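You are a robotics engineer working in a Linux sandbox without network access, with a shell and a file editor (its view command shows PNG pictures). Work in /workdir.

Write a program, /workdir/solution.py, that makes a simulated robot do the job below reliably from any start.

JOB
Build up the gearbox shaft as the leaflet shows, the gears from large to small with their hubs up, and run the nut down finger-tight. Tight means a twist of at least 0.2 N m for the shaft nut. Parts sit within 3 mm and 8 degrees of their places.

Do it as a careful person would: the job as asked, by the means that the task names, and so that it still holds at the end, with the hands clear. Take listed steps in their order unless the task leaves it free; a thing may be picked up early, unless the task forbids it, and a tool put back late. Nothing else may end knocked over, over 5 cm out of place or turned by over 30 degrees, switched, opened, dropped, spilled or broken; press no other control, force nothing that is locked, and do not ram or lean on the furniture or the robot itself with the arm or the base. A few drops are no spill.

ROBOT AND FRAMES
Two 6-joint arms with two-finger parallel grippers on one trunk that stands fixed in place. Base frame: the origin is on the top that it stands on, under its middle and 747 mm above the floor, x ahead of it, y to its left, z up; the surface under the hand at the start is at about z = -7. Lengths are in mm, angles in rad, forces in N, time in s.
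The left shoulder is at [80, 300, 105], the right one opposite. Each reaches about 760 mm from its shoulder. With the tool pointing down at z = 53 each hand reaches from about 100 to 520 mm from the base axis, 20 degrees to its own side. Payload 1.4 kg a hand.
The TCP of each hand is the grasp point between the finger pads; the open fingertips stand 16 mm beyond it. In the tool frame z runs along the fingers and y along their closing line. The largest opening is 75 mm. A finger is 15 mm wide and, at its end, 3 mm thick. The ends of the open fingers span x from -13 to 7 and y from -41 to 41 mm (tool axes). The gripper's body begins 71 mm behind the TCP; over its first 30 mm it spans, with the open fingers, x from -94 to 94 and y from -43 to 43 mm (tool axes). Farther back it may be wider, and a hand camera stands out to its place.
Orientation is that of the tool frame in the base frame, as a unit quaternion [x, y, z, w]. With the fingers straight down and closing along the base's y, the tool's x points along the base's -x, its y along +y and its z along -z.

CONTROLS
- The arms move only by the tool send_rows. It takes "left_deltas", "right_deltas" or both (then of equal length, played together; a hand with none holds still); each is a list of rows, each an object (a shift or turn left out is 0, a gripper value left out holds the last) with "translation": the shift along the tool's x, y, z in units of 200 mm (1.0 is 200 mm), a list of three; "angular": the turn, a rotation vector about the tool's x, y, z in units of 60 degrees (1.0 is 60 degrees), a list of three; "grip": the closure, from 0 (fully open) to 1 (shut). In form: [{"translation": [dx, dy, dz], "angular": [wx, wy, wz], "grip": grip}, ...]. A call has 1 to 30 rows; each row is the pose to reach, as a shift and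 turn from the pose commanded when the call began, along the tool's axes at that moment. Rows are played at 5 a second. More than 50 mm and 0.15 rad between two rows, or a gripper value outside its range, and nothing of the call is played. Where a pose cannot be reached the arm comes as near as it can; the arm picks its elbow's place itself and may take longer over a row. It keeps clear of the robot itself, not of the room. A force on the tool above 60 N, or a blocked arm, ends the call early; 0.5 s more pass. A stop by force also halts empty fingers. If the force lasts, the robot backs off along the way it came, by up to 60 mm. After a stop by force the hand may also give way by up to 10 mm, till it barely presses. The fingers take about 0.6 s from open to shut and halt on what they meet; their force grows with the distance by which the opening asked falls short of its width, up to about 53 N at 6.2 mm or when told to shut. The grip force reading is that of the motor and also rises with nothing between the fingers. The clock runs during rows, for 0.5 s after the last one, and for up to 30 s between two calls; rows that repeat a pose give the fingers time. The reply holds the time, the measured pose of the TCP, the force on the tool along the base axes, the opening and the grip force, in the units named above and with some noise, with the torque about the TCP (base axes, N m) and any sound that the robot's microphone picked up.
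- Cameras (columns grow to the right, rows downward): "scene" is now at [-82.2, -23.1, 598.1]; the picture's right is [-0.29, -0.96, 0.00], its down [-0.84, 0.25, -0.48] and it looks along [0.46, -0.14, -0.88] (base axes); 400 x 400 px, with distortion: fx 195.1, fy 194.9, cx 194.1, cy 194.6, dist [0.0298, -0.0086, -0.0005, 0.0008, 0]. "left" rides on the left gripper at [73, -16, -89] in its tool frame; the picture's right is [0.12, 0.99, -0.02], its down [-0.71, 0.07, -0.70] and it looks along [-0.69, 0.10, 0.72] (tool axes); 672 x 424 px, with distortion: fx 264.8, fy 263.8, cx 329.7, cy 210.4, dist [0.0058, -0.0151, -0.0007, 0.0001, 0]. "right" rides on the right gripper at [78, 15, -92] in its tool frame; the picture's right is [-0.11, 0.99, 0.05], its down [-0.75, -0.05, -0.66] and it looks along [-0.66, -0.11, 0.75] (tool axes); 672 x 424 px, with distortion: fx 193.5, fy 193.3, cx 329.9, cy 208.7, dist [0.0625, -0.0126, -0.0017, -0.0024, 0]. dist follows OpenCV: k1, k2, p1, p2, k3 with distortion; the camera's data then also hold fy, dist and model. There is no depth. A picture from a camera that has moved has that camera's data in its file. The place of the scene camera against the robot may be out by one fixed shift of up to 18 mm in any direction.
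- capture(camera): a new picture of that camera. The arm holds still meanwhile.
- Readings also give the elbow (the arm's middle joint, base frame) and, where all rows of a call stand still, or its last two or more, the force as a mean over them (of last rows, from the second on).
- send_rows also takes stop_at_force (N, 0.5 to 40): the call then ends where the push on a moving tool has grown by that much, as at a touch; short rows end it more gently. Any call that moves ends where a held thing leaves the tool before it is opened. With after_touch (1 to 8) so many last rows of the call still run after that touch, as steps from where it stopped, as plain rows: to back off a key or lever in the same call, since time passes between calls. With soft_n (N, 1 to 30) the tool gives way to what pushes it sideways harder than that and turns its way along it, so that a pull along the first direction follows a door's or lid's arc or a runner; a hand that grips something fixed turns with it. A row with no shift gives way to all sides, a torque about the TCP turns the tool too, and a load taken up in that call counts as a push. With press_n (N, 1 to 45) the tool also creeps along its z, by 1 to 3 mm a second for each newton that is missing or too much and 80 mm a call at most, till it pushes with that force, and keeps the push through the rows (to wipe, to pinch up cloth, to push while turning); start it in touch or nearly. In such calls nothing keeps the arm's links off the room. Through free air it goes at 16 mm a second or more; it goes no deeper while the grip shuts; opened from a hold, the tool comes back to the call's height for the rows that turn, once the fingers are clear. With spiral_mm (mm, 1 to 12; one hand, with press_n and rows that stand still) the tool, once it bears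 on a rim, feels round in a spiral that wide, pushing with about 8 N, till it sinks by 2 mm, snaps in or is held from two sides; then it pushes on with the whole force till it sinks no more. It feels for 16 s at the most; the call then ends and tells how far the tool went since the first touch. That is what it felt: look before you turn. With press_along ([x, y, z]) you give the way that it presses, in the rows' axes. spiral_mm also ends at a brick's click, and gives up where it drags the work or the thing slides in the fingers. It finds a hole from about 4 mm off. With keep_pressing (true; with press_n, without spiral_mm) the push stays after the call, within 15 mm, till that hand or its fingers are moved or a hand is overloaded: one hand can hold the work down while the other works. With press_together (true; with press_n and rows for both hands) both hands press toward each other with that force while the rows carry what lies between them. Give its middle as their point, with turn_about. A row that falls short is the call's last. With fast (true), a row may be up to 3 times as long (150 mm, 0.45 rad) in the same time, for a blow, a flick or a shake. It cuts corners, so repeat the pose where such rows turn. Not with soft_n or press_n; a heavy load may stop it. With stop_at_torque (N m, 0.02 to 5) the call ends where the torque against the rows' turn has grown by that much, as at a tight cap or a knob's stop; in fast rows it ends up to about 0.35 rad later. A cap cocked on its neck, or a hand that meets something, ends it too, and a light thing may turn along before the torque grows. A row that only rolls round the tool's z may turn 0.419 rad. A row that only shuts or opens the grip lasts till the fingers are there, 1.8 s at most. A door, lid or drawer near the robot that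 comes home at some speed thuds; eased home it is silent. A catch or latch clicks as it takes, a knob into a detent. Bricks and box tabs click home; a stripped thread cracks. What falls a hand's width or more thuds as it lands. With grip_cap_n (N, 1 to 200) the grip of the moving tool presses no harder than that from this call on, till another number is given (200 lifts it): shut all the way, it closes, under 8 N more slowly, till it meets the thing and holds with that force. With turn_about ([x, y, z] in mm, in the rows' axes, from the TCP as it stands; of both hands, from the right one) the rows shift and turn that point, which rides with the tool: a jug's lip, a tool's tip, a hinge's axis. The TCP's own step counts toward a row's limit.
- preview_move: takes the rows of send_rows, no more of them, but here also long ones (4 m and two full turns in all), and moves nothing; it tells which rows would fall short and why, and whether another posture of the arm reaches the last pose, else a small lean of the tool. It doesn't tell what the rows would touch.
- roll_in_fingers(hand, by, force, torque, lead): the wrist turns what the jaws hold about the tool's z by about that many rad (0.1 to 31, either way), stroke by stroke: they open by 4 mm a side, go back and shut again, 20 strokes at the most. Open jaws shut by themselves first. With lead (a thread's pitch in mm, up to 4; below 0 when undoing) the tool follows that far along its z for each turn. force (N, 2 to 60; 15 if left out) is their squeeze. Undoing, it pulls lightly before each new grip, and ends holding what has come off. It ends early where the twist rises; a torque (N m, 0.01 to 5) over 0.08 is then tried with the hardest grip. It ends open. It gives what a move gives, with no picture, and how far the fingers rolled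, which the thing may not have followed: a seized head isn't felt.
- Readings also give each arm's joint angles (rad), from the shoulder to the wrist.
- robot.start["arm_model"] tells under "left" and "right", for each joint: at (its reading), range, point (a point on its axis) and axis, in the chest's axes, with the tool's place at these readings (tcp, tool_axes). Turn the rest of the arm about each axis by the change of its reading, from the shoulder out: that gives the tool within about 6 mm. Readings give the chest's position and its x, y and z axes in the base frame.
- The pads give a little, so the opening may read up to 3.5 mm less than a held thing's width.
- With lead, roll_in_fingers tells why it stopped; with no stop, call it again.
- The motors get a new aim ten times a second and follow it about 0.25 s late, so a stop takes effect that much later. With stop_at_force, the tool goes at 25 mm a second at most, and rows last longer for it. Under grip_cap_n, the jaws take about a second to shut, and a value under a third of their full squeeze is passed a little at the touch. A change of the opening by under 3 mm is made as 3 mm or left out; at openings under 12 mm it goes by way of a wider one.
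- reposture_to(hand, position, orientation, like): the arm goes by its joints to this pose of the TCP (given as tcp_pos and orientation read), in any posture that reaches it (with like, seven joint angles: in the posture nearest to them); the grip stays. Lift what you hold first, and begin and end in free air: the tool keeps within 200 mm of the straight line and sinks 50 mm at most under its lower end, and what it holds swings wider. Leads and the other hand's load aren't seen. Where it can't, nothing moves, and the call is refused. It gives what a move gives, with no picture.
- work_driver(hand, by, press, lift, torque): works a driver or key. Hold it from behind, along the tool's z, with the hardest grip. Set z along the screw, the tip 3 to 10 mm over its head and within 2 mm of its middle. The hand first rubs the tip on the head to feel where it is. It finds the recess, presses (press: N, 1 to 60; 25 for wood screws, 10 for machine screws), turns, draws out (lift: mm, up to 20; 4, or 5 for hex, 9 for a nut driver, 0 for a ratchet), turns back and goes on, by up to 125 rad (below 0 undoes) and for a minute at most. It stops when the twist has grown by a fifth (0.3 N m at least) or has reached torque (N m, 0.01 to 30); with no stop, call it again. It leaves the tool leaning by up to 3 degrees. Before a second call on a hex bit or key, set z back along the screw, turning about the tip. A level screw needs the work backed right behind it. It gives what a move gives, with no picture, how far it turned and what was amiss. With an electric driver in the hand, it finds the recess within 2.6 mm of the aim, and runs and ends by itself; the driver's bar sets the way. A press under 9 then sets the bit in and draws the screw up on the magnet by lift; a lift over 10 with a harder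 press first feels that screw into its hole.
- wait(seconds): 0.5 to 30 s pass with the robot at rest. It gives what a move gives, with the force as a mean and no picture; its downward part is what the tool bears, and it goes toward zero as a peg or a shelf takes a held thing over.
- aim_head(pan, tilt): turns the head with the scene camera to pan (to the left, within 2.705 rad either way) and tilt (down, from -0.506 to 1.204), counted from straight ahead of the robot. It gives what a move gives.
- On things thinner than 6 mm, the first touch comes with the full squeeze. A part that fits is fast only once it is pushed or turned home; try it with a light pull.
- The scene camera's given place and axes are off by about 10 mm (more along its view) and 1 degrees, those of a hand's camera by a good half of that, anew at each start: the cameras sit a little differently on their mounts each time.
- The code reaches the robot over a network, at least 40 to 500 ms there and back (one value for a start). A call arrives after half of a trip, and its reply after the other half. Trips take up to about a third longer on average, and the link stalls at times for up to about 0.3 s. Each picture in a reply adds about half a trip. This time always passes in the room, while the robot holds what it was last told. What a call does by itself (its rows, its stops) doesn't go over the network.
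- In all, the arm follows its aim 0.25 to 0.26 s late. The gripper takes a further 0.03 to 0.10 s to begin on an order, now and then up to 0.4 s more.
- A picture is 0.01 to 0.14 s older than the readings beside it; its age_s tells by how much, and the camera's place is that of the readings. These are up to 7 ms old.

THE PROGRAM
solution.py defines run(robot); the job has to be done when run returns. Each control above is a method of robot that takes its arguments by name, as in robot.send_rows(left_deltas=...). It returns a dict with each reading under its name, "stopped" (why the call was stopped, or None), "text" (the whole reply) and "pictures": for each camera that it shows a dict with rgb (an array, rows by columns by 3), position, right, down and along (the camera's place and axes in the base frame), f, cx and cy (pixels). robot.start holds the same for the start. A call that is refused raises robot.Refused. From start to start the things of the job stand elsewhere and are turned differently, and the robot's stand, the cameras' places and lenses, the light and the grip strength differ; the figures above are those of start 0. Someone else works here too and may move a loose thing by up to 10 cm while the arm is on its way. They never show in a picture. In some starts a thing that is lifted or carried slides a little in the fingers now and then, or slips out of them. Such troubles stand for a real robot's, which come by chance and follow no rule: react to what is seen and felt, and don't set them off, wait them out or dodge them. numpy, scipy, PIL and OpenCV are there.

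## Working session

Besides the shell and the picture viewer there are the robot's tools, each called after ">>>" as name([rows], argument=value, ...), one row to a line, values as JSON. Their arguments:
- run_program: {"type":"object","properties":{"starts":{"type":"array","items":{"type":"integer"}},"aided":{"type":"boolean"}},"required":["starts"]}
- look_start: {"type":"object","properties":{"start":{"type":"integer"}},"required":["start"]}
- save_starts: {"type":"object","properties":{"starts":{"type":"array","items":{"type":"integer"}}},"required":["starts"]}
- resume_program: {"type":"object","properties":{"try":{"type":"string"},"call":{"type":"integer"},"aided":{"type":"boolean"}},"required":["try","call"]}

Start 0 reads:
clock: 0.0
left_tcp_pos: [396.6, 293.6, 112.7]
left_orientation: [-0.004, 1.0, -0.008, -0.007]
left_contact_force: [0.0, 0.4, -0.2]
left_ft_torque: [-0.01, 0.01, 0.01]
left_width: 75.0
left_gripper_force: 0.1
left_joint angles: [0.009, 0.438, 0.0, 1.342, 1.375, 1.555, 0.017]
left_elbow: [191.8, 299.0, 344.3]
right_tcp_pos: [398.3, -293.7, 120.8]
right_orientation: [-0.011, 1.0, 0.008, -0.01]
right_contact_force: [0.4, 0.8, -1.2]
right_ft_torque: [0.02, -0.01, 0.03]
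right_width: 75.0
right_gripper_force: 0.2
right_joint angles: [0.012, 0.452, 0.0, 1.288, 1.421, 1.555, -0.01]
right_elbow: [194.9, -298.1, 342.0]
chest position: [-0.1, -0.1, 105.0]
chest axes: [[1.0, 0.0, 0.0], [0.0, 1.0, 0.0], [0.0, 0.0, 1.0]]
head pan, tilt: [-0.29, 1.07]
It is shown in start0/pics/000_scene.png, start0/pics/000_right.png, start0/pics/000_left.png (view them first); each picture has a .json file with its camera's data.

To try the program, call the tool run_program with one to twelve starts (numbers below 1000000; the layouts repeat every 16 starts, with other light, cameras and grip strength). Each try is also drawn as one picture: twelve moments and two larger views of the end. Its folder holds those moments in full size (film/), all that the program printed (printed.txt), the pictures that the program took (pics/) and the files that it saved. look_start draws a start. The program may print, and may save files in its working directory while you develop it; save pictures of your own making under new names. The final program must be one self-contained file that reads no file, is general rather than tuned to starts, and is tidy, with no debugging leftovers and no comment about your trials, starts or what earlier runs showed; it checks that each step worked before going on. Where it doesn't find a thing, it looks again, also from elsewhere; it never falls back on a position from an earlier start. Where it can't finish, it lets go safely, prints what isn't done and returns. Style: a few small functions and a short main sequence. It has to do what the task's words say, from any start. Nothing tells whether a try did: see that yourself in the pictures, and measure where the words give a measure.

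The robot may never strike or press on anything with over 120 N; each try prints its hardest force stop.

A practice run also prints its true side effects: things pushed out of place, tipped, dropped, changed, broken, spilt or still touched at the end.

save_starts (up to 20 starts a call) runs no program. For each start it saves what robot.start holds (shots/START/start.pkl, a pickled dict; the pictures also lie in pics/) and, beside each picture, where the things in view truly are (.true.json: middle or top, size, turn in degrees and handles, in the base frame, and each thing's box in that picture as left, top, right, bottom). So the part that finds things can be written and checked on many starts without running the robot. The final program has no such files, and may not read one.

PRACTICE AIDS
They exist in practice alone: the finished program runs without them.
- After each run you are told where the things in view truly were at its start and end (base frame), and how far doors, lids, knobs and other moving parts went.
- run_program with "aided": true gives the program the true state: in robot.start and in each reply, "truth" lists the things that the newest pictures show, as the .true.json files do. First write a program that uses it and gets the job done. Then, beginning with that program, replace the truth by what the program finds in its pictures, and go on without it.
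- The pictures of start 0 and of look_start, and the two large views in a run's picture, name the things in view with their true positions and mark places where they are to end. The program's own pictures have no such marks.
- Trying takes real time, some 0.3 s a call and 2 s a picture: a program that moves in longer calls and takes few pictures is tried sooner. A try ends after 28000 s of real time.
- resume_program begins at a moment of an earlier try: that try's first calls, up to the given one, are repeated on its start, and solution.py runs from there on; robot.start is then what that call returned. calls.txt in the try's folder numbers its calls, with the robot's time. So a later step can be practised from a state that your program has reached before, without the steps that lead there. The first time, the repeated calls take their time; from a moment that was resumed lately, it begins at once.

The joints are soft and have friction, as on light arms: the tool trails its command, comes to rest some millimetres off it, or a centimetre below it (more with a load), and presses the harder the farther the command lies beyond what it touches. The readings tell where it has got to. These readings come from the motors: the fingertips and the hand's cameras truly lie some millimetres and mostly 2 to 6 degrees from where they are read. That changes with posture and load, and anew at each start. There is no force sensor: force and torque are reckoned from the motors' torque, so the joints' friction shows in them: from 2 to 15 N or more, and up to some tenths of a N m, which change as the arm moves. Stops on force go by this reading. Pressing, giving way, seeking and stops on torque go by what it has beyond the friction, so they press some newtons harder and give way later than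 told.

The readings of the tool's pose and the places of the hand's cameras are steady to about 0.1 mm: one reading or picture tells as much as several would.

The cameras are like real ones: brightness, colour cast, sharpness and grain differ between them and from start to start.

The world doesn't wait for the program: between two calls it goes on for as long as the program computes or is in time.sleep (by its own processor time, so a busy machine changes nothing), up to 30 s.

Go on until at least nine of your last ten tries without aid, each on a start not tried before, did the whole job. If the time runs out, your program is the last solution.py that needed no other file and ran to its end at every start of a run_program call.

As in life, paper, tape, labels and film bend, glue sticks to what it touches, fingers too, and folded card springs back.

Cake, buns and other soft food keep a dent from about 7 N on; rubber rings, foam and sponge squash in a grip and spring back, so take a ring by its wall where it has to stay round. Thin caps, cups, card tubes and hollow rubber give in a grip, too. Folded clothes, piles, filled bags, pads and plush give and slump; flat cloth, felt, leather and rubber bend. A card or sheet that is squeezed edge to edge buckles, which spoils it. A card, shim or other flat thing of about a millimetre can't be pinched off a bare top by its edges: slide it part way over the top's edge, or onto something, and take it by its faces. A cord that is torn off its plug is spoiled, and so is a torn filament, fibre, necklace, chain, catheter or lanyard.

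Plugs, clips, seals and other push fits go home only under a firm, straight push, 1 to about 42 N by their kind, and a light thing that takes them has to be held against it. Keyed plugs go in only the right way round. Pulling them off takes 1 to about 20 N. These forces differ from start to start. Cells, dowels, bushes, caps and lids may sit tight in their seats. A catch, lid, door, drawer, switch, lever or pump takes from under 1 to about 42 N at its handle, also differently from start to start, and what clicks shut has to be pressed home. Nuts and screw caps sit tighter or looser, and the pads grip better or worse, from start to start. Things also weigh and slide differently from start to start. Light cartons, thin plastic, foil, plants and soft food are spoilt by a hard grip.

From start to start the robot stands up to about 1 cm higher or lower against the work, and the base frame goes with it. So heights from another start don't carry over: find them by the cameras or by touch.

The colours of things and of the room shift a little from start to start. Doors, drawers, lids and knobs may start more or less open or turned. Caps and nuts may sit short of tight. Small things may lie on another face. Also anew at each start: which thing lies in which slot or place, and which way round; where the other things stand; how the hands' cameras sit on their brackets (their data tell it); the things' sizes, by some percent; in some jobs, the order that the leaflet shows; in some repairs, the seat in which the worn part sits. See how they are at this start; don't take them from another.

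```bash
cd /workdir && ls -laR . | head -50 && cat start0/pics/*.json && nproc && free -g && python3 -c "import cv2, scipy, numpy; print(cv2.__version__, scipy.__version__, numpy.__version__)"
```

```text
.:
total 16
drwxr-xr-x  4 agent agent 4096 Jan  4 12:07 .
drwxr-xr-x 22 root  root  4096 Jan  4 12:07 ..
drwxr-xr-x  2 agent agent 4096 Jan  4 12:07 pics
drwxr-xr-x  3 agent agent 4096 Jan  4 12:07 start0

./pics:
total 8
drwxr-xr-x 2 agent agent 4096 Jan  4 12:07 .
drwxr-xr-x 4 agent agent 4096 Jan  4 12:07 ..

./start0:
total 12
drwxr-xr-x 3 agent agent 4096 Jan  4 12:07 .
drwxr-xr-x 4 agent agent 4096 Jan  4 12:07 ..
drwxr-xr-x 2 agent agent 4096 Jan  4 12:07 pics

./start0/pics:
total 972
drwxr-xr-x 2 agent agent   4096 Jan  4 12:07 .
drwxr-xr-x 3 agent agent   4096 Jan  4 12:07 ..
-rw-r--r-- 1 agent agent    274 Jan  1  1970 000_left.json
-rw-r--r-- 1 agent agent 420081 Jan  1  1970 000_left.png
-rw-r--r-- 1 agent agent    277 Jan  1  1970 000_right.json
-rw-r--r-- 1 agent agent 322369 Jan  1  1970 000_right.png
-rw-r--r-- 1 agent agent    275 Jan  1  1970 000_scene.json
-rw-r--r-- 1 agent agent 227783 Jan  1  1970 000_scene.png
{"position": [324.7, 278.3, 202.3], "right": [-0.1282, 0.9917, 0.0043], "down": [0.7205, 0.0902, 0.6875], "along": [0.6815, 0.0913, -0.7261], "f": 264.8, "cx": 329.7, "cy": 210.4, "fy": 263.8, "dist": [0.0058, -0.0151, -0.0007, 0.0001, 0], "model": "radial", "age_s": 0.125}{"position": [322.9, -282.6, 214.9], "right": [0.0909, 0.9951, -0.037], "down": [0.7593, -0.0453, 0.6492], "along": [0.6444, -0.0872, -0.7598], "f": 193.5, "cx": 329.9, "cy": 208.7, "fy": 193.3, "dist": [0.0625, -0.0126, -0.0017, -0.0024, 0], "model": "radial", "age_s": 0.134}{"position": [-82.2, -23.1, 598.1], "right": [-0.2852, -0.9585, 0.0], "down": [-0.8404, 0.2501,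 -0.4808], "along": [0.4609, -0.1372, -0.8768], "f": 195.1, "cx": 194.1, "cy": 194.6, "fy": 194.9, "dist": [0.0298, -0.0086, -0.0005, 0.0008, 0], "model": "radial", "age_s": 0.124}2
               total        used        free      shared  buff/cache   available
Mem:               3           0           3           0           0           3
Swap:              0           0           0
4.12.0 1.16.1 2.3.5
```

View /workdir/start0/pics/000_scene.png

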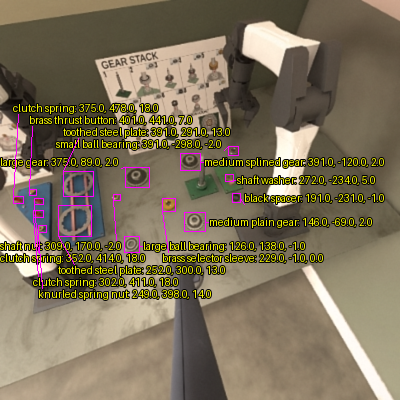

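View /workdir/start0/pics/000_right.png

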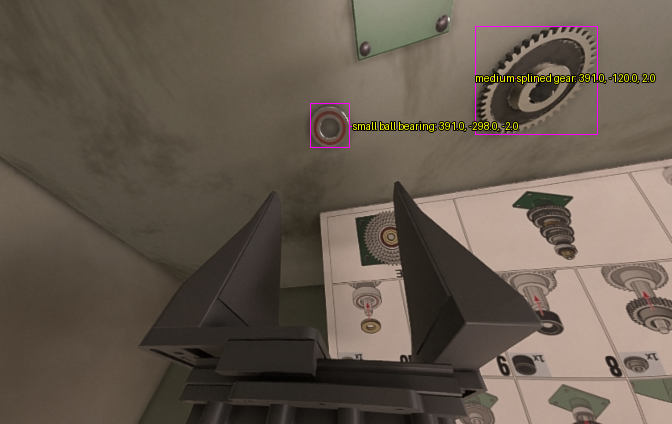

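View /workdir/start0/pics/000_left.png

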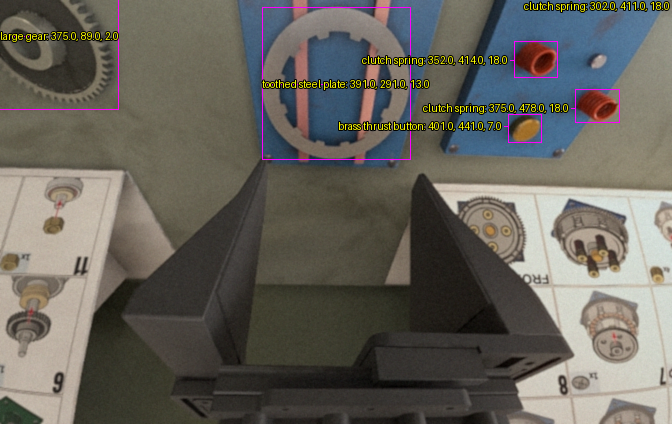

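>>> save_starts(starts=[0,1,2,3,4,5,6,7,8,9,10,11,12,13,14,15])

```text
shots/0: start.pkl, pics/000_scene.true.json, pics/000_right.true.json, pics/000_left.true.json
shots/1: start.pkl, pics/000_scene.true.json, pics/000_right.true.json, pics/000_left.true.json
shots/2: start.pkl, pics/000_scene.true.json, pics/000_right.true.json, pics/000_left.true.json
shots/3: start.pkl, pics/000_scene.true.json, pics/000_right.true.json, pics/000_left.true.json
shots/4: start.pkl, pics/000_scene.true.json, pics/000_right.true.json, pics/000_left.true.json
shots/5: start.pkl, pics/000_scene.true.json, pics/000_right.true.json, pics/000_left.true.json
shots/6: start.pkl, pics/000_scene.true.json, pics/000_right.true.json, pics/000_left.true.json
shots/7: start.pkl, pics/000_scene.true.json, pics/000_right.true.json, pics/000_left.true.json
shots/8: start.pkl, pics/000_scene.true.json, pics/000_right.true.json, pics/000_left.true.json
shots/9: start.pkl, pics/000_scene.true.json, pics/000_right.true.json, pics/000_left.true.json
shots/10: start.pkl, pics/000_scene.true.json, pics/000_right.true.json, pics/000_left.true.json
shots/11: start.pkl, pics/000_scene.true.json, pics/000_right.true.json, pics/000_left.true.json
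shots/12: start.pkl, pics/000_scene.true.json, pics/000_right.true.json, pics/000_left.true.json
shots/13: start.pkl, pics/000_scene.true.json, pics/000_right.true.json, pics/000_left.true.json
shots/14: start.pkl, pics/000_scene.true.json, pics/000_right.true.json, pics/000_left.true.json
shots/15: start.pkl, pics/000_scene.true.json, pics/000_right.true.json, pics/000_left.true.json
```

>>> look_start(start=1)

```text
clock: 0.0
left_tcp_pos: [398.2, 292.4, 114.9]
left_orientation: [-0.002, 1.0, -0.007, -0.004]
left_contact_force: [0.4, -0.4, -0.4]
left_ft_torque: [-0.02, -0.03, 0.01]
left_width: 75.0
left_gripper_force: 0.1
left_joint angles: [0.014, 0.44, 0.0, 1.328, 1.382, 1.557, 0.017]
left_elbow: [192.0, 298.0, 344.1]
right_tcp_pos: [396.9, -293.8, 122.3]
right_orientation: [0.004, 1.0, 0.007, -0.01]
right_contact_force: [-0.2, -0.5, -0.3]
right_ft_torque: [-0.02, -0.01, 0.0]
right_width: 75.0
right_gripper_force: 0.0
right_joint angles: [0.009, 0.447, 0.0, 1.292, 1.424, 1.557, 0.016]
right_elbow: [194.0, -299.0, 343.1]
chest position: [0.1, 0.0, 104.8]
chest axes: [[1.0, 0.0, 0.0], [0.0, 1.0, 0.0], [0.0, 0.0, 1.0]]
head pan, tilt: [0.016, 0.953]
pictures: runs/002_start1/pics/000_scene.png, runs/002_start1/pics/000_right.png, runs/002_start1/pics/000_left.png
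```

```bash
cd /workdir && ls shots/0 shots/0/pics && python3 -c "
import json,pickle
d=json.load(open('shots/0/pics/000_scene.true.json'))
print(json.dumps(d,indent=0).replace('\n',' ').replace('}, {','},\n{'))
s=pickle.load(open('shots/0/start.pkl','rb'))
for k,v in s.items():
    if k=='pictures':
        for c,p in v.items(): print(c,{a:(b if a!='rgb' else b.shape) for a,b in p.items()})
    else: print(k,v)
"
```

```text
shots/0:
pics
start.pkl

shots/0/pics:
000_left.json
000_left.png
000_left.true.json
000_right.json
000_right.png
000_right.true.json
000_scene.json
000_scene.png
000_scene.true.json
{ "time_s": 0.0, "things": [ { "name": "large ball bearing", "centre": [ 126.0, 138.0, -1.0 ], "size": [ 45.0, 45.0, 13.0 ], "yaw": 115.0, "tilt": 0, "foot_top_z": [ -7.0, 6.0 ], "box": [ 124, 236, 139, 252 ] },
{ "name": "large gear", "centre": [ 375.0, 89.0, 2.0 ], "size": [ 86.0, 86.0, 19.0 ], "yaw": -166.0, "tilt": 0, "foot_top_z": [ -7.0, 12.0 ], "box": [ 125, 167, 149, 187 ] },
{ "name": "medium splined gear", "centre": [ 391.0, -120.0, 2.0 ], "size": [ 75.0, 75.0, 19.0 ], "yaw": -146.0, "tilt": 0, "foot_top_z": [ -7.0, 12.0 ], "box": [ 180, 153, 200, 170 ] },
{ "name": "brass selector sleeve", "centre": [ 229.0, -1.0, 0.0 ], "size": [ 42.0, 42.0, 15.0 ], "yaw": 173.0, "tilt": 0, "foot_top_z": [ -7.0, 8.0 ], "box": [ 162, 198, 175, 211 ] },
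{ "name": "medium plain gear", "centre": [ 146.0, -69.0, 2.0 ], "size": [ 64.0, 64.0, 19.0 ], "yaw": 102.0, "tilt": 0, "foot_top_z": [ -7.0, 12.0 ], "box": [ 184, 212, 205, 231 ] },
{ "name": "black spacer", "centre": [ 191.0, -231.0, -1.0 ], "size": [ 28.0, 28.0, 13.0 ], "yaw": -112.0, "tilt": 0, "foot_top_z": [ -7.0, 6.0 ], "box": [ 232, 193, 240, 202 ] },
{ "name": "small ball bearing", "centre": [ 391.0, -298.0, -2.0 ], "size": [ 40.0, 40.0, 11.0 ], "yaw": -81.0, "tilt": 0, "foot_top_z": [ -7.0, 4.0 ], "box": [ 228, 146, 238, 155 ] },
{ "name": "shaft washer", "centre": [ 272.0, -234.0, 5.0 ], "size": [ 27.0, 27.0, 4.0 ], "yaw": -82.0, "tilt": 0, "foot_top_z": [ 3.0, 7.0 ], "box": [ 225, 174, 233, 181 ] },
{ "name": "shaft nut", "centre": [ 309.0, 170.0, -2.0 ], "size": [ 18.0, 21.0, 10.0 ], "yaw": -173.0, "tilt": 0, "foot_top_z": [ -7.0, 3.0 ], "box": [ 113, 194, 120, 200 ] },
{ "name": "toothed steel plate", "centre": [ 391.0, 291.0, 13.0 ], "size": [ 103.0, 103.0, 2.0 ], "yaw": -87.0, "tilt": 0, "foot_top_z": [ 12.0, 14.0 ], "box": [ 63, 171, 93, 196 ] },
{ "name": "clutch spring", "centre": [ 352.0, 414.0, 18.0 ], "size": [ 16.0, 16.0, 21.0 ], "yaw": -87.0, "tilt": 0, "foot_top_z": [ 8.0, 29.0 ], "box": [ 34, 198, 43, 204 ] },
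{ "name": "toothed steel plate", "centre": [ 252.0, 300.0, 13.0 ], "size": [ 103.0, 103.0, 2.0 ], "yaw": -87.0, "tilt": 0, "foot_top_z": [ 12.0, 14.0 ], "box": [ 58, 205, 91, 236 ] },
{ "name": "clutch spring", "centre": [ 302.0, 411.0, 18.0 ], "size": [ 16.0, 16.0, 21.0 ], "yaw": -87.0, "tilt": 0, "foot_top_z": [ 8.0, 29.0 ], "box": [ 33, 210, 43, 217 ] },
{ "name": "brass thrust button", "centre": [ 401.0, 441.0, 7.0 ], "size": [ 19.0, 19.0, 21.0 ], "yaw": -87.0, "tilt": 0, "foot_top_z": [ -3.0, 17.0 ], "box": [ 29, 189, 36, 195 ] },
{ "name": "knurled spring nut", "centre": [ 249.0, 398.0, 14.0 ], "size": [ 18.0, 18.0, 11.0 ], "yaw": -94.0, "tilt": 0, "foot_top_z": [ 8.0, 19.0 ], "box": [ 38, 225, 46, 232 ] },
{ "name": "clutch spring", "centre": [ 375.0, 478.0, 18.0 ], "size": [ 16.0, 16.0, 21.0 ], "yaw": -38.0, "tilt": 0, "foot_top_z": [ 8.0, 29.0 ], "box": [ 13, 196, 23, 203 ] } ] }
stopped None
text clock: 0.0
left_tcp_pos: [396.6, 293.6, 112.7]
left_orientation: [-0.004, 1.0, -0.008, -0.007]
left_contact_force: [0.0, 0.4, -0.2]
left_ft_torque: [-0.01, 0.01, 0.01]
left_width: 75.0
left_gripper_force: 0.1
left_joint angles: [0.009, 0.438, 0.0, 1.342, 1.375, 1.555, 0.017]
left_elbow: [191.8, 299.0, 344.3]
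right_tcp_pos: [398.3, -293.7, 120.8]
right_orientation: [-0.011, 1.0, 0.008, -0.01]
right_contact_force: [0.4, 0.8, -1.2]
right_ft_torque: [0.02, -0.01, 0.03]
right_width: 75.0
right_gripper_force: 0.2
right_joint angles: [0.012, 0.452, 0.0, 1.288, 1.421, 1.555, -0.01]
right_elbow: [194.9, -298.1, 342.0]
chest position: [-0.1, -0.1, 105.0]
chest axes: [[1.0, 0.0, 0.0], [0.0, 1.0, 0.0], [0.0, 0.0, 1.0]]
head pan, tilt: [-0.29, 1.07]
clock 0.0
left_tcp_pos [396.6, 293.6, 112.7]
left_orientation [-0.004, 1.0, -0.008, -0.007]
left_contact_force [0.0, 0.4, -0.2]
left_ft_torque [-0.01, 0.01, 0.01]
left_width 75.0
left_gripper_force 0.1
left_joint angles [0.009, 0.438, 0.0, 1.342, 1.375, 1.555, 0.017]
left_elbow [191.8, 299.0, 344.3]
right_tcp_pos [398.3, -293.7, 120.8]
right_orientation [-0.011, 1.0, 0.008, -0.01]
right_contact_force [0.4, 0.8, -1.2]
right_ft_torque [0.02, -0.01, 0.03]
right_width 75.0
right_gripper_force 0.2
right_joint angles [0.012, 0.452, 0.0, 1.288, 1.421, 1.555, -0.01]
right_elbow [194.9, -298.1, 342.0]
chest position [-0.1, -0.1, 105.0]
chest axes [[1.0, 0.0, 0.0], [0.0, 1.0, 0.0], [0.0, 0.0, 1.0]]
head pan, tilt [-0.29, 1.07]
scene {'position': array([-82.2, -23.1, 598.1]), 'right': array([-0.2852, -0.9585,  0.    ]), 'down': array([-0.8404,  0.2501, -0.4808]), 'along': array([ 0.4609, -0.1372, -0.8768]), 'f': 195.1, 'cx': 194.1, 'cy': 194.6, 'fy': 194.9, 'dist': array([ 0.0298, -0.0086, -0.0005,  0.0008,  0.    ]), 'model': 'radial', 'age_s': 0.124, 'rgb': (400, 400, 3)}
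right {'position': array([ 322.9, -282.6,  214.9]), 'right': array([ 0.0909,  0.9951, -0.037 ]), 'down': array([ 0.7593, -0.0453,  0.6492]), 'along': array([ 0.6444, -0.0872, -0.7598]), 'f': 193.5, 'cx': 329.9, 'cy': 208.7, 'fy': 193.3, 'dist': array([ 0.0625, -0.0126, -0.0017, -0.0024,  0.    ]), 'model': 'radial', 'age_s': 0.134, 'rgb': (424, 672, 3)}
left {'position': array([324.7, 278.3, 202.3]), 'right': array([-0.1282,  0.9917,  0.0043]), 'down': array([0.7205, 0.0902, 0.6875]), 'along': array([ 0.6815,  0.0913, -0.7261]), 'f': 264.8, 'cx': 329.7, 'cy': 210.4, 'fy': 263.8, 'dist': array([ 0.0058, -0.0151, -0.0007,  0.0001,  0.    ]), 'model': 'radial', 'age_s': 0.125, 'rgb': (424, 672, 3)}
arm_model {'left': {'at': [0.00925, 0.43738, 0.0, 1.34163, 1.37602, 1.55561, 0.01693], 'range': [[-2.58309, 3.01942], [-1.53589, 2.05949], [0.0, 0.0], [0.03491, 3.05433], [-1.53589, 1.53589], [0.03491, 3.10669], [-2.05949, 2.05949]], 'point': [[60.0, 300.0, -40.9], [80.0, 299.8, 0.0], [80.0, 299.8, 0.0], [191.8, 298.7, 239.2], [443.9, 296.4, 247.2], [482.4, 296.1, 172.7], [442.5, 295.9, 137.9]], 'axis': [[0.0, 0.0, -1.0], [0.0093, 1.0, 0.0], [0.0, 0.0, 0.0], [0.0093, 1.0, 0.0], [0.0093, 1.0, 0.0], [0.9999, -0.0093, -0.0135], [0.0136, 0.0151, 0.9998]], 'slides': [False, False, False, False, False, False, False], 'tcp': [396.7, 293.6, 7.6], 'tool_axes': [[-0.9999, -0.0075, 0.0138], [-0.0077, 0.9999, -0.015], [-0.0136, -0.0151, -0.9998]]}, 'right': {'at': [0.01222, 0.45274, 0.0, 1.28788, 1.42087, 1.55456, -0.0096], 'range': [[-2.58309, 3.01942], [-1.53589, 2.05949], [0.0, 0.0], [0.03491, 3.05433], [-1.53589, 1.53589], [0.03491, 3.10669], [-2.05949, 2.05949]], 'point': [[60.0, -300.0, -40.9], [80.0, -299.7, 0.0], [80.0, -299.7, 0.0], [195.5, -298.3, 237.4], [447.1, -295.2, 255.1], [485.1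, -294.8, 180.4], [444.9, -294.7, 145.9]], 'axis': [[0.0, 0.0, 1.0], [-0.0123, 0.9999, 0.0], [0.0, 0.0, 0.0], [-0.0123, 0.9999, 0.0], [-0.0123, 0.9999, 0.0], [-0.9997, -0.0123, 0.0199], [-0.0201, 0.016, -0.9997]], 'slides': [False, False, False, False, False, False, False], 'tcp': [398.3, -293.6, 15.8], 'tool_axes': [[-0.9996, -0.0219, 0.0198], [-0.0216, 0.9996, 0.0164], [-0.0201, 0.016, -0.9997]]}}
```

View /workdir/runs/002_start1/pics/000_scene.png

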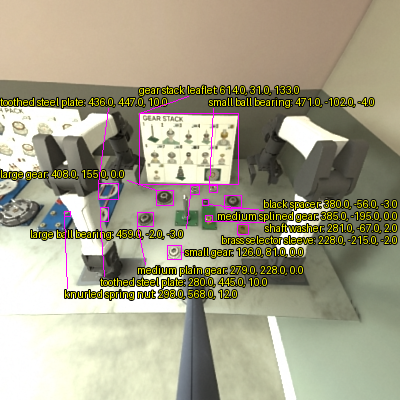

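```bash
cd /workdir && mkdir -p dev && cat > dev/tab.py <<'E'
import json,pickle,sys
import numpy as np, cv2
ims=[]
for s in range(16):
    T={}
    for c in ('scene','left','right'):
        d=json.load(open(f'shots/{s}/pics/000_{c}.true.json'))
        for t in d['things']:
            T[(t['name'],tuple(t['centre']))]=t
    st=pickle.load(open(f'shots/{s}/start.pkl','rb'))
    print('== start',s,'head',st['head pan, tilt'],{c:(round(p['f']),p['rgb'].shape) for c,p in st['pictures'].items()}, st['pictures']['scene']['position'])
    for k,t in sorted(T.items()):
        if any(w in t['name'] for w in ('clutch','toothed','knurled','thrust','friction')): continue
        print('  ',t['name'],t['centre'],t['size'],t['yaw'],t['tilt'],t['foot_top_z'],{a:b for a,b in t.items() if a not in('name','centre','size','yaw','tilt','foot_top_z','box')} or '')
    ims.append(st['pictures']['scene']['rgb'])
for k in range(4):
    g=np.vstack([np.hstack(ims[4*k:4*k+2]),np.hstack(ims[4*k+2:4*k+4])])
    cv2.imwrite(f'dev/grid{k}.png',cv2.resize(g[:,:,::-1],None,fx=2,fy=2,interpolation=cv2.INTER_CUBIC))
E
python3 dev/tab.py | cut -c1-200
```

```text
== start 0 head [-0.29, 1.07] {'scene': (195, (400, 400, 3)), 'right': (194, (424, 672, 3)), 'left': (265, (424, 672, 3))} [-82.2 -23.1 598.1]
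   black spacer [191.0, -231.0, -1.0] [28.0, 28.0, 13.0] -112.0 0 [-7.0, 6.0] 
   brass selector sleeve [229.0, -1.0, 0.0] [42.0, 42.0, 15.0] 173.0 0 [-7.0, 8.0] 
   large ball bearing [126.0, 138.0, -1.0] [45.0, 45.0, 13.0] 115.0 0 [-7.0, 6.0] 
   large gear [375.0, 89.0, 2.0] [86.0, 86.0, 19.0] -166.0 0 [-7.0, 12.0] 
   medium plain gear [146.0, -69.0, 2.0] [64.0, 64.0, 19.0] 102.0 0 [-7.0, 12.0] 
   medium splined gear [391.0, -120.0, 2.0] [75.0, 75.0, 19.0] -146.0 0 [-7.0, 12.0] 
   shaft nut [309.0, 170.0, -2.0] [18.0, 21.0, 10.0] -173.0 0 [-7.0, 3.0] 
   shaft washer [272.0, -234.0, 5.0] [27.0, 27.0, 4.0] -82.0 0 [3.0, 7.0] 
   small ball bearing [391.0, -298.0, -2.0] [40.0, 40.0, 11.0] -81.0 0 [-7.0, 4.0] 
== start 1 head [0.016, 0.953] {'scene': (152, (400, 400, 3)), 'right': (236, (424, 672, 3)), 'left': (238, (424, 672, 3))} [-68.3   1.5 608.2]
   black spacer [380.0, -56.0, -3.0] [29.0, 29.0, 14.0] 118.0 0 [-10.0, 4.0] 
   brass selector sleeve [228.0, -215.0, -2.0] [44.0, 44.0, 16.0] -53.0 0 [-10.0, 6.0] 
   gear stack leaflet [614.0, 31.0, 133.0] [453.0, 208.0, 286.0] -91.0 0 [-10.0, 276.0] 
   large ball bearing [459.0, -2.0, -3.0] [47.0, 47.0, 14.0] 106.0 0 [-10.0, 4.0] 
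   large gear [408.0, 155.0, 0.0] [90.0, 90.0, 20.0] 153.0 0 [-10.0, 10.0] 
   medium plain gear [279.0, 228.0, 0.0] [66.0, 66.0, 20.0] -1.0 0 [-10.0, 10.0] 
   medium splined gear [385.0, -195.0, 0.0] [78.0, 78.0, 20.0] 35.0 0 [-10.0, 10.0] 
   shaft washer [281.0, -67.0, 2.0] [28.0, 28.0, 4.0] -95.0 0 [0.0, 4.0] 
   small ball bearing [471.0, -102.0, -4.0] [42.0, 42.0, 12.0] -47.0 0 [-10.0, 2.0] 
   small gear [126.0, 81.0, 0.0] [54.0, 54.0, 20.0] -132.0 0 [-10.0, 10.0] 
== start 2 head [-0.063, 1.117] {'scene': (215, (400, 400, 3)), 'right': (252, (424, 672, 3)), 'left': (228, (424, 672, 3))} [-83.7  -4.9 594.3]
   black spacer [214.0, -206.0, 5.0] [27.0, 27.0, 13.0] 64.0 0 [-2.0, 11.0] 
   brass selector sleeve [361.0, 57.0, 6.0] [42.0, 42.0, 15.0] -5.0 0 [-2.0, 13.0] 
   large ball bearing [117.0, -35.0, 5.0] [44.0, 44.0, 13.0] -84.0 0 [-2.0, 11.0] 
   large gear [432.0, 218.0, 8.0] [86.0, 86.0, 19.0] -47.0 0 [-2.0, 17.0] 
   medium plain gear [276.0, 192.0, 8.0] [63.0, 63.0, 19.0] -69.0 0 [-2.0, 17.0] 
   medium splined gear [219.0, -21.0, 8.0] [74.0, 74.0, 19.0] -143.0 0 [-2.0, 17.0] 
   shaft nut [223.0, 59.0, 3.0] [18.0, 21.0, 10.0] 158.0 0 [-2.0, 9.0] 
   shaft washer [275.0, -96.0, 18.0] [26.0, 26.0, 4.0] -90.0 0 [16.0, 20.0] 
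   small ball bearing [371.0, -285.0, 4.0] [40.0, 40.0, 11.0] 76.0 0 [-2.0, 9.0] 
   small gear [408.0, -137.0, 8.0] [52.0, 52.0, 19.0] 125.0 0 [-2.0, 17.0] 
== start 3 head [-0.147, 0.939] {'scene': (185, (400, 400, 3)), 'right': (219, (424, 672, 3)), 'left': (192, (424, 672, 3))} [-68.2 -13.6 609.4]
   black spacer [178.0, -200.0, -3.0] [28.0, 28.0, 14.0] 0.0 0 [-10.0, 4.0] 
   brass selector sleeve [129.0, 146.0, -2.0] [43.0, 43.0, 16.0] -127.0 0 [-10.0, 6.0] 
   large ball bearing [239.0, 40.0, -3.0] [46.0, 46.0, 14.0] -86.0 0 [-10.0, 4.0] 
   large gear [415.0, -333.0, 0.0] [89.0, 89.0, 20.0] -131.0 0 [-10.0, 10.0] 
   medium plain gear [390.0, -62.0, 0.0] [65.0, 65.0, 20.0] 7.0 0 [-10.0, 10.0] 
   medium splined gear [343.0, 106.0, 0.0] [77.0, 77.0, 20.0] -121.0 0 [-10.0, 10.0] 
   shaft nut [88.0, -173.0, -4.0] [19.0, 21.0, 11.0] 26.0 0 [-10.0, 1.0] 
   shaft washer [261.0, -147.0, 10.0] [27.0, 27.0, 4.0] -86.0 0 [8.0, 12.0] 
   small ball bearing [175.0, -85.0, -4.0] [41.0, 41.0, 12.0] -110.0 0 [-10.0, 2.0] 
   small gear [306.0, 241.0, 0.0] [53.0, 53.0, 20.0] -35.0 0 [-10.0, 10.0] 
== start 4 head [0.044, 1.073] {'scene': (173, (400, 400, 3)), 'right': (211, (424, 672, 3)), 'left': (256, (424, 672, 3))} [-79.4   3.5 597.7]
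   black spacer [216.0, 149.0, 1.0] [27.0, 27.0, 13.0] -153.0 0 [-5.0, 8.0] 
   brass selector sleeve [119.0, -13.0, 2.0] [42.0, 42.0, 15.0] -173.0 0 [-5.0, 10.0] 
   gear stack leaflet [551.0, -19.0, 121.0] [399.0, 183.0, 252.0] -90.0 0 [-5.0, 247.0] 
   large ball bearing [369.0, 35.0, 1.0] [44.0, 44.0, 13.0] 173.0 0 [-5.0, 8.0] 
   large gear [376.0, 279.0, 4.0] [86.0, 86.0, 19.0] 92.0 0 [-5.0, 14.0] 
   medium plain gear [321.0, 150.0, 4.0] [63.0, 63.0, 19.0] -159.0 0 [-5.0, 14.0] 
   medium splined gear [293.0, -228.0, 4.0] [75.0, 75.0, 19.0] -37.0 0 [-5.0, 14.0] 
   shaft nut [388.0, -25.0, 0.0] [18.0, 21.0, 10.0] -17.0 0 [-5.0, 5.0] 
   shaft washer [294.0, -108.0, 7.0] [26.0, 26.0, 4.0] -94.0 0 [5.0, 9.0] 
   small ball bearing [385.0, -120.0, 1.0] [40.0, 40.0, 11.0] 43.0 0 [-5.0, 6.0] 
   small gear [164.0, 276.0, 4.0] [52.0, 52.0, 19.0] 67.0 0 [-5.0, 14.0] 
== start 5 head [-0.051, 1.127] {'scene': (181, (400, 400, 3)), 'right': (202, (424, 672, 3)), 'left': (186, (424, 672, 3))} [-84.6  -3.8 593.5]
   black spacer [161.0, 64.0, -2.0] [28.0, 28.0, 14.0] 165.0 0 [-9.0, 5.0] 
   brass selector sleeve [444.0, -26.0, -1.0] [43.0, 43.0, 16.0] -35.0 0 [-9.0, 7.0] 
   gear stack leaflet [577.0, -140.0, 115.0] [391.0, 179.0, 247.0] -91.0 0 [-9.0, 238.0] 
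   large ball bearing [342.0, 259.0, -2.0] [46.0, 46.0, 14.0] -61.0 0 [-9.0, 5.0] 
   large gear [338.0, 108.0, 1.0] [88.0, 88.0, 19.0] -94.0 0 [-9.0, 11.0] 
   medium plain gear [203.0, 227.0, 1.0] [65.0, 65.0, 19.0] 169.0 0 [-9.0, 11.0] 
   medium splined gear [269.0, -261.0, 1.0] [76.0, 76.0, 19.0] 131.0 0 [-9.0, 11.0] 
   shaft nut [347.0, -55.0, -4.0] [18.0, 21.0, 11.0] 112.0 0 [-9.0, 2.0] 
   shaft washer [259.0, -105.0, 11.0] [27.0, 27.0, 4.0] -92.0 0 [9.0, 13.0] 
   small ball bearing [250.0, 19.0, 5.0] [41.0, 41.0, 12.0] 92.0 0 [-1.0, 11.0] 
   small gear [151.0, -150.0, 1.0] [53.0, 53.0, 19.0] -18.0 0 [-9.0, 11.0] 
== start 6 head [0.065, 1.176] {'scene': (188, (400, 400, 3)), 'right': (216, (424, 672, 3)), 'left': (264, (424, 672, 3))} [-89.9   4.5 589.9]
   black spacer [390.0, 19.0, 3.0] [27.0, 27.0, 13.0] -136.0 0 [-3.0, 10.0] 
   brass selector sleeve [137.0, 242.0, 4.0] [42.0, 42.0, 15.0] 177.0 0 [-3.0, 12.0] 
   large ball bearing [288.0, 170.0, 3.0] [44.0, 44.0, 13.0] 23.0 0 [-3.0, 10.0] 
   large gear [403.0, 176.0, 6.0] [86.0, 86.0, 19.0] 130.0 0 [-3.0, 16.0] 
   medium plain gear [412.0, -47.0, 6.0] [63.0, 63.0, 19.0] 16.0 0 [-3.0, 16.0] 
   medium splined gear [440.0, -181.0, 6.0] [74.0, 74.0, 19.0] -52.0 0 [-3.0, 16.0] 
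   shaft nut [350.0, -319.0, 2.0] [18.0, 21.0, 10.0] 144.0 0 [-3.0, 7.0] 
   shaft washer [254.0, -142.0, 17.0] [26.0, 26.0, 4.0] -86.0 0 [15.0, 18.0] 
   small ball bearing [184.0, -67.0, 2.0] [40.0, 40.0, 11.0] -86.0 0 [-3.0, 8.0] 
   small gear [105.0, 126.0, 6.0] [52.0, 52.0, 19.0] 139.0 0 [-3.0, 16.0] 
== start 7 head [-0.182, 1.124] {'scene': (179, (400, 400, 3)), 'right': (186, (424, 672, 3)), 'left': (242, (424, 672, 3))} [-85.6 -13.7 593.8]
   black spacer [289.0, -258.0, -2.0] [29.0, 29.0, 14.0] 149.0 0 [-9.0, 5.0] 
   brass selector sleeve [73.0, -98.0, -1.0] [43.0, 43.0, 16.0] -18.0 0 [-9.0, 7.0] 
   large ball bearing [424.0, -181.0, -2.0] [46.0, 46.0, 14.0] 107.0 0 [-9.0, 5.0] 
   large gear [435.0, 145.0, 1.0] [89.0, 89.0, 20.0] 76.0 0 [-9.0, 11.0] 
   medium plain gear [214.0, 123.0, 1.0] [66.0, 66.0, 20.0] -7.0 0 [-9.0, 11.0] 
   medium splined gear [397.0, -66.0, 1.0] [78.0, 78.0, 20.0] 14.0 0 [-9.0, 11.0] 
   shaft nut [336.0, 41.0, -3.0] [19.0, 22.0, 11.0] -173.0 0 [-9.0, 2.0] 
   shaft washer [251.0, -194.0, 11.0] [28.0, 28.0, 4.0] -89.0 0 [9.0, 13.0] 
   small ball bearing [218.0, 20.0, -3.0] [41.0, 41.0, 12.0] -11.0 0 [-9.0, 3.0] 
   small gear [242.0, -326.0, 1.0] [54.0, 54.0, 20.0] 170.0 0 [-9.0, 11.0] 
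== start 8 head [0.113, 0.941] {'scene': (204, (400, 400, 3)), 'right': (203, (424, 672, 3)), 'left': (238, (424, 672, 3))} [-67.9  10.5 609.3]
   black spacer [430.0, 95.0, 4.0] [27.0, 27.0, 13.0] 120.0 0 [-2.0, 11.0] 
   brass selector sleeve [276.0, 132.0, 5.0] [42.0, 42.0, 15.0] 13.0 0 [-2.0, 13.0] 
   large ball bearing [129.0, -50.0, 4.0] [45.0, 45.0, 13.0] -137.0 0 [-2.0, 11.0] 
   large gear [363.0, 231.0, 7.0] [86.0, 86.0, 19.0] 46.0 0 [-2.0, 17.0] 
   medium plain gear [157.0, 44.0, 7.0] [63.0, 63.0, 19.0] 66.0 0 [-2.0, 17.0] 
   medium splined gear [385.0, -199.0, 7.0] [75.0, 75.0, 19.0] 80.0 0 [-2.0, 17.0] 
   shaft nut [145.0, -188.0, 3.0] [18.0, 21.0, 10.0] -110.0 0 [-2.0, 8.0] 
   shaft washer [268.0, -89.0, 18.0] [27.0, 27.0, 4.0] -92.0 0 [16.0, 19.0] 
   small ball bearing [272.0, -184.0, 3.0] [40.0, 40.0, 11.0] -161.0 0 [-2.0, 9.0] 
   small gear [438.0, 23.0, 7.0] [52.0, 52.0, 19.0] 84.0 0 [-2.0, 17.0] 
== start 9 head [-0.03, 1.044] {'scene': (138, (400, 400, 3)), 'right': (241, (424, 672, 3)), 'left': (218, (424, 672, 3))} [-76.5  -2.4 600.2]
   black spacer [441.0, -58.0, 1.0] [28.0, 28.0, 13.0] 112.0 0 [-6.0, 7.0] 
   brass selector sleeve [50.0, 144.0, 2.0] [42.0, 42.0, 15.0] -100.0 0 [-6.0, 9.0] 
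   gear stack leaflet [604.0, 25.0, 123.0] [409.0, 188.0, 258.0] -90.0 0 [-6.0, 252.0] 
   large ball bearing [370.0, 102.0, 1.0] [45.0, 45.0, 13.0] 30.0 0 [-6.0, 7.0] 
   large gear [385.0, 289.0, 4.0] [87.0, 87.0, 19.0] 157.0 0 [-6.0, 13.0] 
   medium plain gear [274.0, 196.0, 4.0] [64.0, 64.0, 19.0] -85.0 0 [-6.0, 13.0] 
   medium splined gear [387.0, -169.0, 4.0] [75.0, 75.0, 19.0] -93.0 0 [-6.0, 13.0] 
   shaft washer [254.0, -68.0, 14.0] [27.0, 27.0, 4.0] -89.0 0 [12.0, 16.0] 
   small ball bearing [395.0, -271.0, 0.0] [40.0, 40.0, 11.0] 40.0 0 [-6.0, 6.0] 
   small gear [131.0, 24.0, 4.0] [52.0, 52.0, 19.0] 94.0 0 [-6.0, 13.0] 
== start 10 head [-0.098, 0.977] {'scene': (158, (400, 400, 3)), 'right': (242, (424, 672, 3)), 'left': (285, (424, 672, 3))} [-70.9  -8.8 606. ]
   black spacer [450.0, 129.0, -2.0] [27.0, 27.0, 13.0] 59.0 0 [-9.0, 4.0] 
   brass selector sleeve [102.0, 130.0, -1.0] [41.0, 41.0, 15.0] -70.0 0 [-9.0, 6.0] 
   large ball bearing [194.0, 5.0, -2.0] [44.0, 44.0, 13.0] 158.0 0 [-9.0, 4.0] 
   large gear [423.0, -44.0, 1.0] [85.0, 85.0, 19.0] -2.0 0 [-9.0, 10.0] 
   medium plain gear [223.0, -246.0, 1.0] [63.0, 63.0, 19.0] 68.0 0 [-9.0, 10.0] 
   medium splined gear [407.0, 225.0, 1.0] [74.0, 74.0, 19.0] 74.0 0 [-9.0, 10.0] 
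   shaft nut [323.0, 187.0, -4.0] [18.0, 21.0, 10.0] -14.0 0 [-9.0, 1.0] 
   shaft washer [257.0, -72.0, 11.0] [26.0, 26.0, 4.0] -93.0 0 [9.0, 13.0] 
   small ball bearing [421.0, 61.0, -3.0] [39.0, 39.0, 11.0] -30.0 0 [-9.0, 2.0] 
   small gear [364.0, -159.0, 1.0] [51.0, 51.0, 19.0] -110.0 0 [-9.0, 10.0] 
== start 11 head [-0.216, 1.138] {'scene': (172, (400, 400, 3)), 'right': (213, (424, 672, 3)), 'left': (224, (424, 672, 3))} [-87.5 -16.  592.7]
   black spacer [454.0, 99.0, 3.0] [28.0, 28.0, 13.0] -8.0 0 [-4.0, 9.0] 
   brass selector sleeve [183.0, -9.0, 3.0] [42.0, 42.0, 15.0] 78.0 0 [-4.0, 11.0] 
   large ball bearing [432.0, -116.0, 3.0] [45.0, 45.0, 13.0] 0.0 0 [-4.0, 9.0] 
   large gear [270.0, 116.0, 5.0] [87.0, 87.0, 19.0] -106.0 0 [-4.0, 15.0] 
   medium plain gear [460.0, 1.0, 5.0] [64.0, 64.0, 19.0] -35.0 0 [-4.0, 15.0] 
   medium splined gear [155.0, 70.0, 5.0] [75.0, 75.0, 19.0] -89.0 0 [-4.0, 15.0] 
   shaft nut [158.0, -230.0, 1.0] [18.0, 21.0, 10.0] 38.0 0 [-4.0, 6.0] 
   shaft washer [260.0, -184.0, 16.0] [27.0, 27.0, 4.0] -94.0 0 [14.0, 18.0] 
   small ball bearing [429.0, -275.0, 2.0] [40.0, 40.0, 11.0] 0.0 0 [-4.0, 7.0] 
   small gear [105.0, -149.0, 5.0] [52.0, 52.0, 19.0] 145.0 0 [-4.0, 15.0] 
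== start 12 head [0.08, 1.052] {'scene': (164, (400, 400, 3)), 'right': (226, (424, 672, 3)), 'left': (183, (424, 672, 3))} [-77.6   6.7 599.4]
   black spacer [147.0, 34.0, 0.0] [29.0, 29.0, 14.0] -47.0 0 [-7.0, 7.0] 
   brass selector sleeve [347.0, 32.0, 1.0] [43.0, 43.0, 16.0] -107.0 0 [-7.0, 9.0] 
   gear stack leaflet [579.0, 11.0, 116.0] [389.0, 179.0, 246.0] -98.0 0 [-7.0, 239.0] 
   large ball bearing [362.0, -77.0, 0.0] [46.0, 46.0, 14.0] -108.0 0 [-7.0, 7.0] 
   large gear [293.0, 263.0, 3.0] [89.0, 89.0, 20.0] -21.0 0 [-7.0, 13.0] 
   medium plain gear [136.0, 215.0, 3.0] [66.0, 66.0, 20.0] -13.0 0 [-7.0, 13.0] 
   medium splined gear [360.0, -243.0, 3.0] [78.0, 78.0, 20.0] 85.0 0 [-7.0, 13.0] 
   shaft nut [430.0, 122.0, -2.0] [19.0, 22.0, 11.0] -125.0 0 [-7.0, 4.0] 
   shaft washer [227.0, -37.0, 13.0] [28.0, 28.0, 4.0] -95.0 0 [11.0, 15.0] 
   small ball bearing [93.0, 104.0, -1.0] [41.0, 41.0, 12.0] 107.0 0 [-7.0, 5.0] 
   small gear [157.0, -138.0, 3.0] [54.0, 54.0, 20.0] 10.0 0 [-7.0, 13.0] 
== start 13 head [-0.061, 0.895] {'scene': (205, (400, 400, 3)), 'right': (200, (424, 672, 3)), 'left': (185, (424, 672, 3))} [-63.7  -5.9 613.6]
   black spacer [174.0, -29.0, 5.0] [28.0, 28.0, 13.0] -160.0 0 [-2.0, 11.0] 
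   brass selector sleeve [308.0, 39.0, 6.0] [42.0, 42.0, 15.0] 17.0 0 [-2.0, 13.0] 
   large ball bearing [221.0, 170.0, 5.0] [45.0, 45.0, 13.0] -106.0 0 [-2.0, 11.0] 
   large gear [457.0, -173.0, 8.0] [87.0, 87.0, 19.0] -6.0 0 [-2.0, 17.0] 
   medium plain gear [333.0, 224.0, 8.0] [64.0, 64.0, 19.0] -119.0 0 [-2.0, 17.0] 
   medium splined gear [388.0, -336.0, 8.0] [76.0, 76.0, 19.0] 94.0 0 [-2.0, 17.0] 
   shaft nut [450.0, 72.0, 3.0] [18.0, 21.0, 11.0] 154.0 0 [-2.0, 9.0] 
   shaft washer [318.0, -162.0, 10.0] [27.0, 27.0, 4.0] -90.0 0 [8.0, 12.0] 
   small ball bearing [178.0, -100.0, 4.0] [40.0, 40.0, 12.0] -9.0 0 [-2.0, 10.0] 
   small gear [206.0, -291.0, 8.0] [53.0, 53.0, 19.0] -108.0 0 [-2.0, 17.0] 
== start 14 head [-0.003, 1.038] {'scene': (200, (400, 400, 3)), 'right': (223, (424, 672, 3)), 'left': (239, (424, 672, 3))} [-7.600e+01 -3.000e-01  6.006e+02]
   black spacer [313.0, -243.0, -1.0] [29.0, 29.0, 14.0] 81.0 0 [-8.0, 6.0] 
   brass selector sleeve [410.0, 214.0, 0.0] [44.0, 44.0, 16.0] -165.0 0 [-8.0, 8.0] 
   large ball bearing [336.0, 67.0, -1.0] [47.0, 47.0, 14.0] -163.0 0 [-8.0, 6.0] 
   large gear [140.0, 186.0, 2.0] [90.0, 90.0, 20.0] -175.0 0 [-8.0, 12.0] 
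   medium plain gear [248.0, 75.0, 2.0] [66.0, 66.0, 20.0] -172.0 0 [-8.0, 12.0] 
   medium splined gear [421.0, -265.0, 2.0] [78.0, 78.0, 20.0] -7.0 0 [-8.0, 12.0] 
   shaft nut [143.0, -62.0, -2.0] [19.0, 22.0, 11.0] -43.0 0 [-8.0, 3.0] 
   shaft washer [309.0, -148.0, 4.0] [28.0, 28.0, 4.0] -88.0 0 [2.0, 6.0] 
   small ball bearing [451.0, 23.0, -2.0] [42.0, 42.0, 12.0] -99.0 0 [-8.0, 4.0] 
   small gear [210.0, -8.0, 2.0] [54.0, 54.0, 20.0] 146.0 0 [-8.0, 12.0] 
== start 15 head [-0.311, 1.126] {'scene': (196, (400, 400, 3)), 'right': (212, (424, 672, 3)), 'left': (250, (424, 672, 3))} [-88.1 -23.1 593.6]
   black spacer [155.0, -216.0, -3.0] [28.0, 28.0, 14.0] -178.0 0 [-10.0, 4.0] 
   brass selector sleeve [222.0, 51.0, -2.0] [43.0, 43.0, 16.0] -136.0 0 [-10.0, 6.0] 
   large ball bearing [267.0, -300.0, -3.0] [46.0, 46.0, 14.0] -130.0 0 [-10.0, 4.0] 
   large gear [386.0, -92.0, 0.0] [89.0, 89.0, 20.0] 50.0 0 [-10.0, 10.0] 
   medium plain gear [333.0, -450.0, 0.0] [65.0, 65.0, 20.0] 157.0 0 [-10.0, 10.0] 
   medium splined gear [173.0, 161.0, 0.0] [77.0, 77.0, 20.0] 114.0 0 [-10.0, 10.0] 
   shaft nut [315.0, 23.0, -4.0] [19.0, 21.0, 11.0] 28.0 0 [-10.0, 1.0] 
   shaft washer [264.0, -195.0, 2.0] [27.0, 27.0, 4.0] -90.0 0 [0.0, 4.0] 
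   small ball bearing [385.0, -193.0, -4.0] [41.0, 41.0, 12.0] 170.0 0 [-10.0, 2.0] 
   small gear [403.0, 44.0, 0.0] [53.0, 53.0, 20.0] 94.0 0 [-10.0, 10.0] 
```

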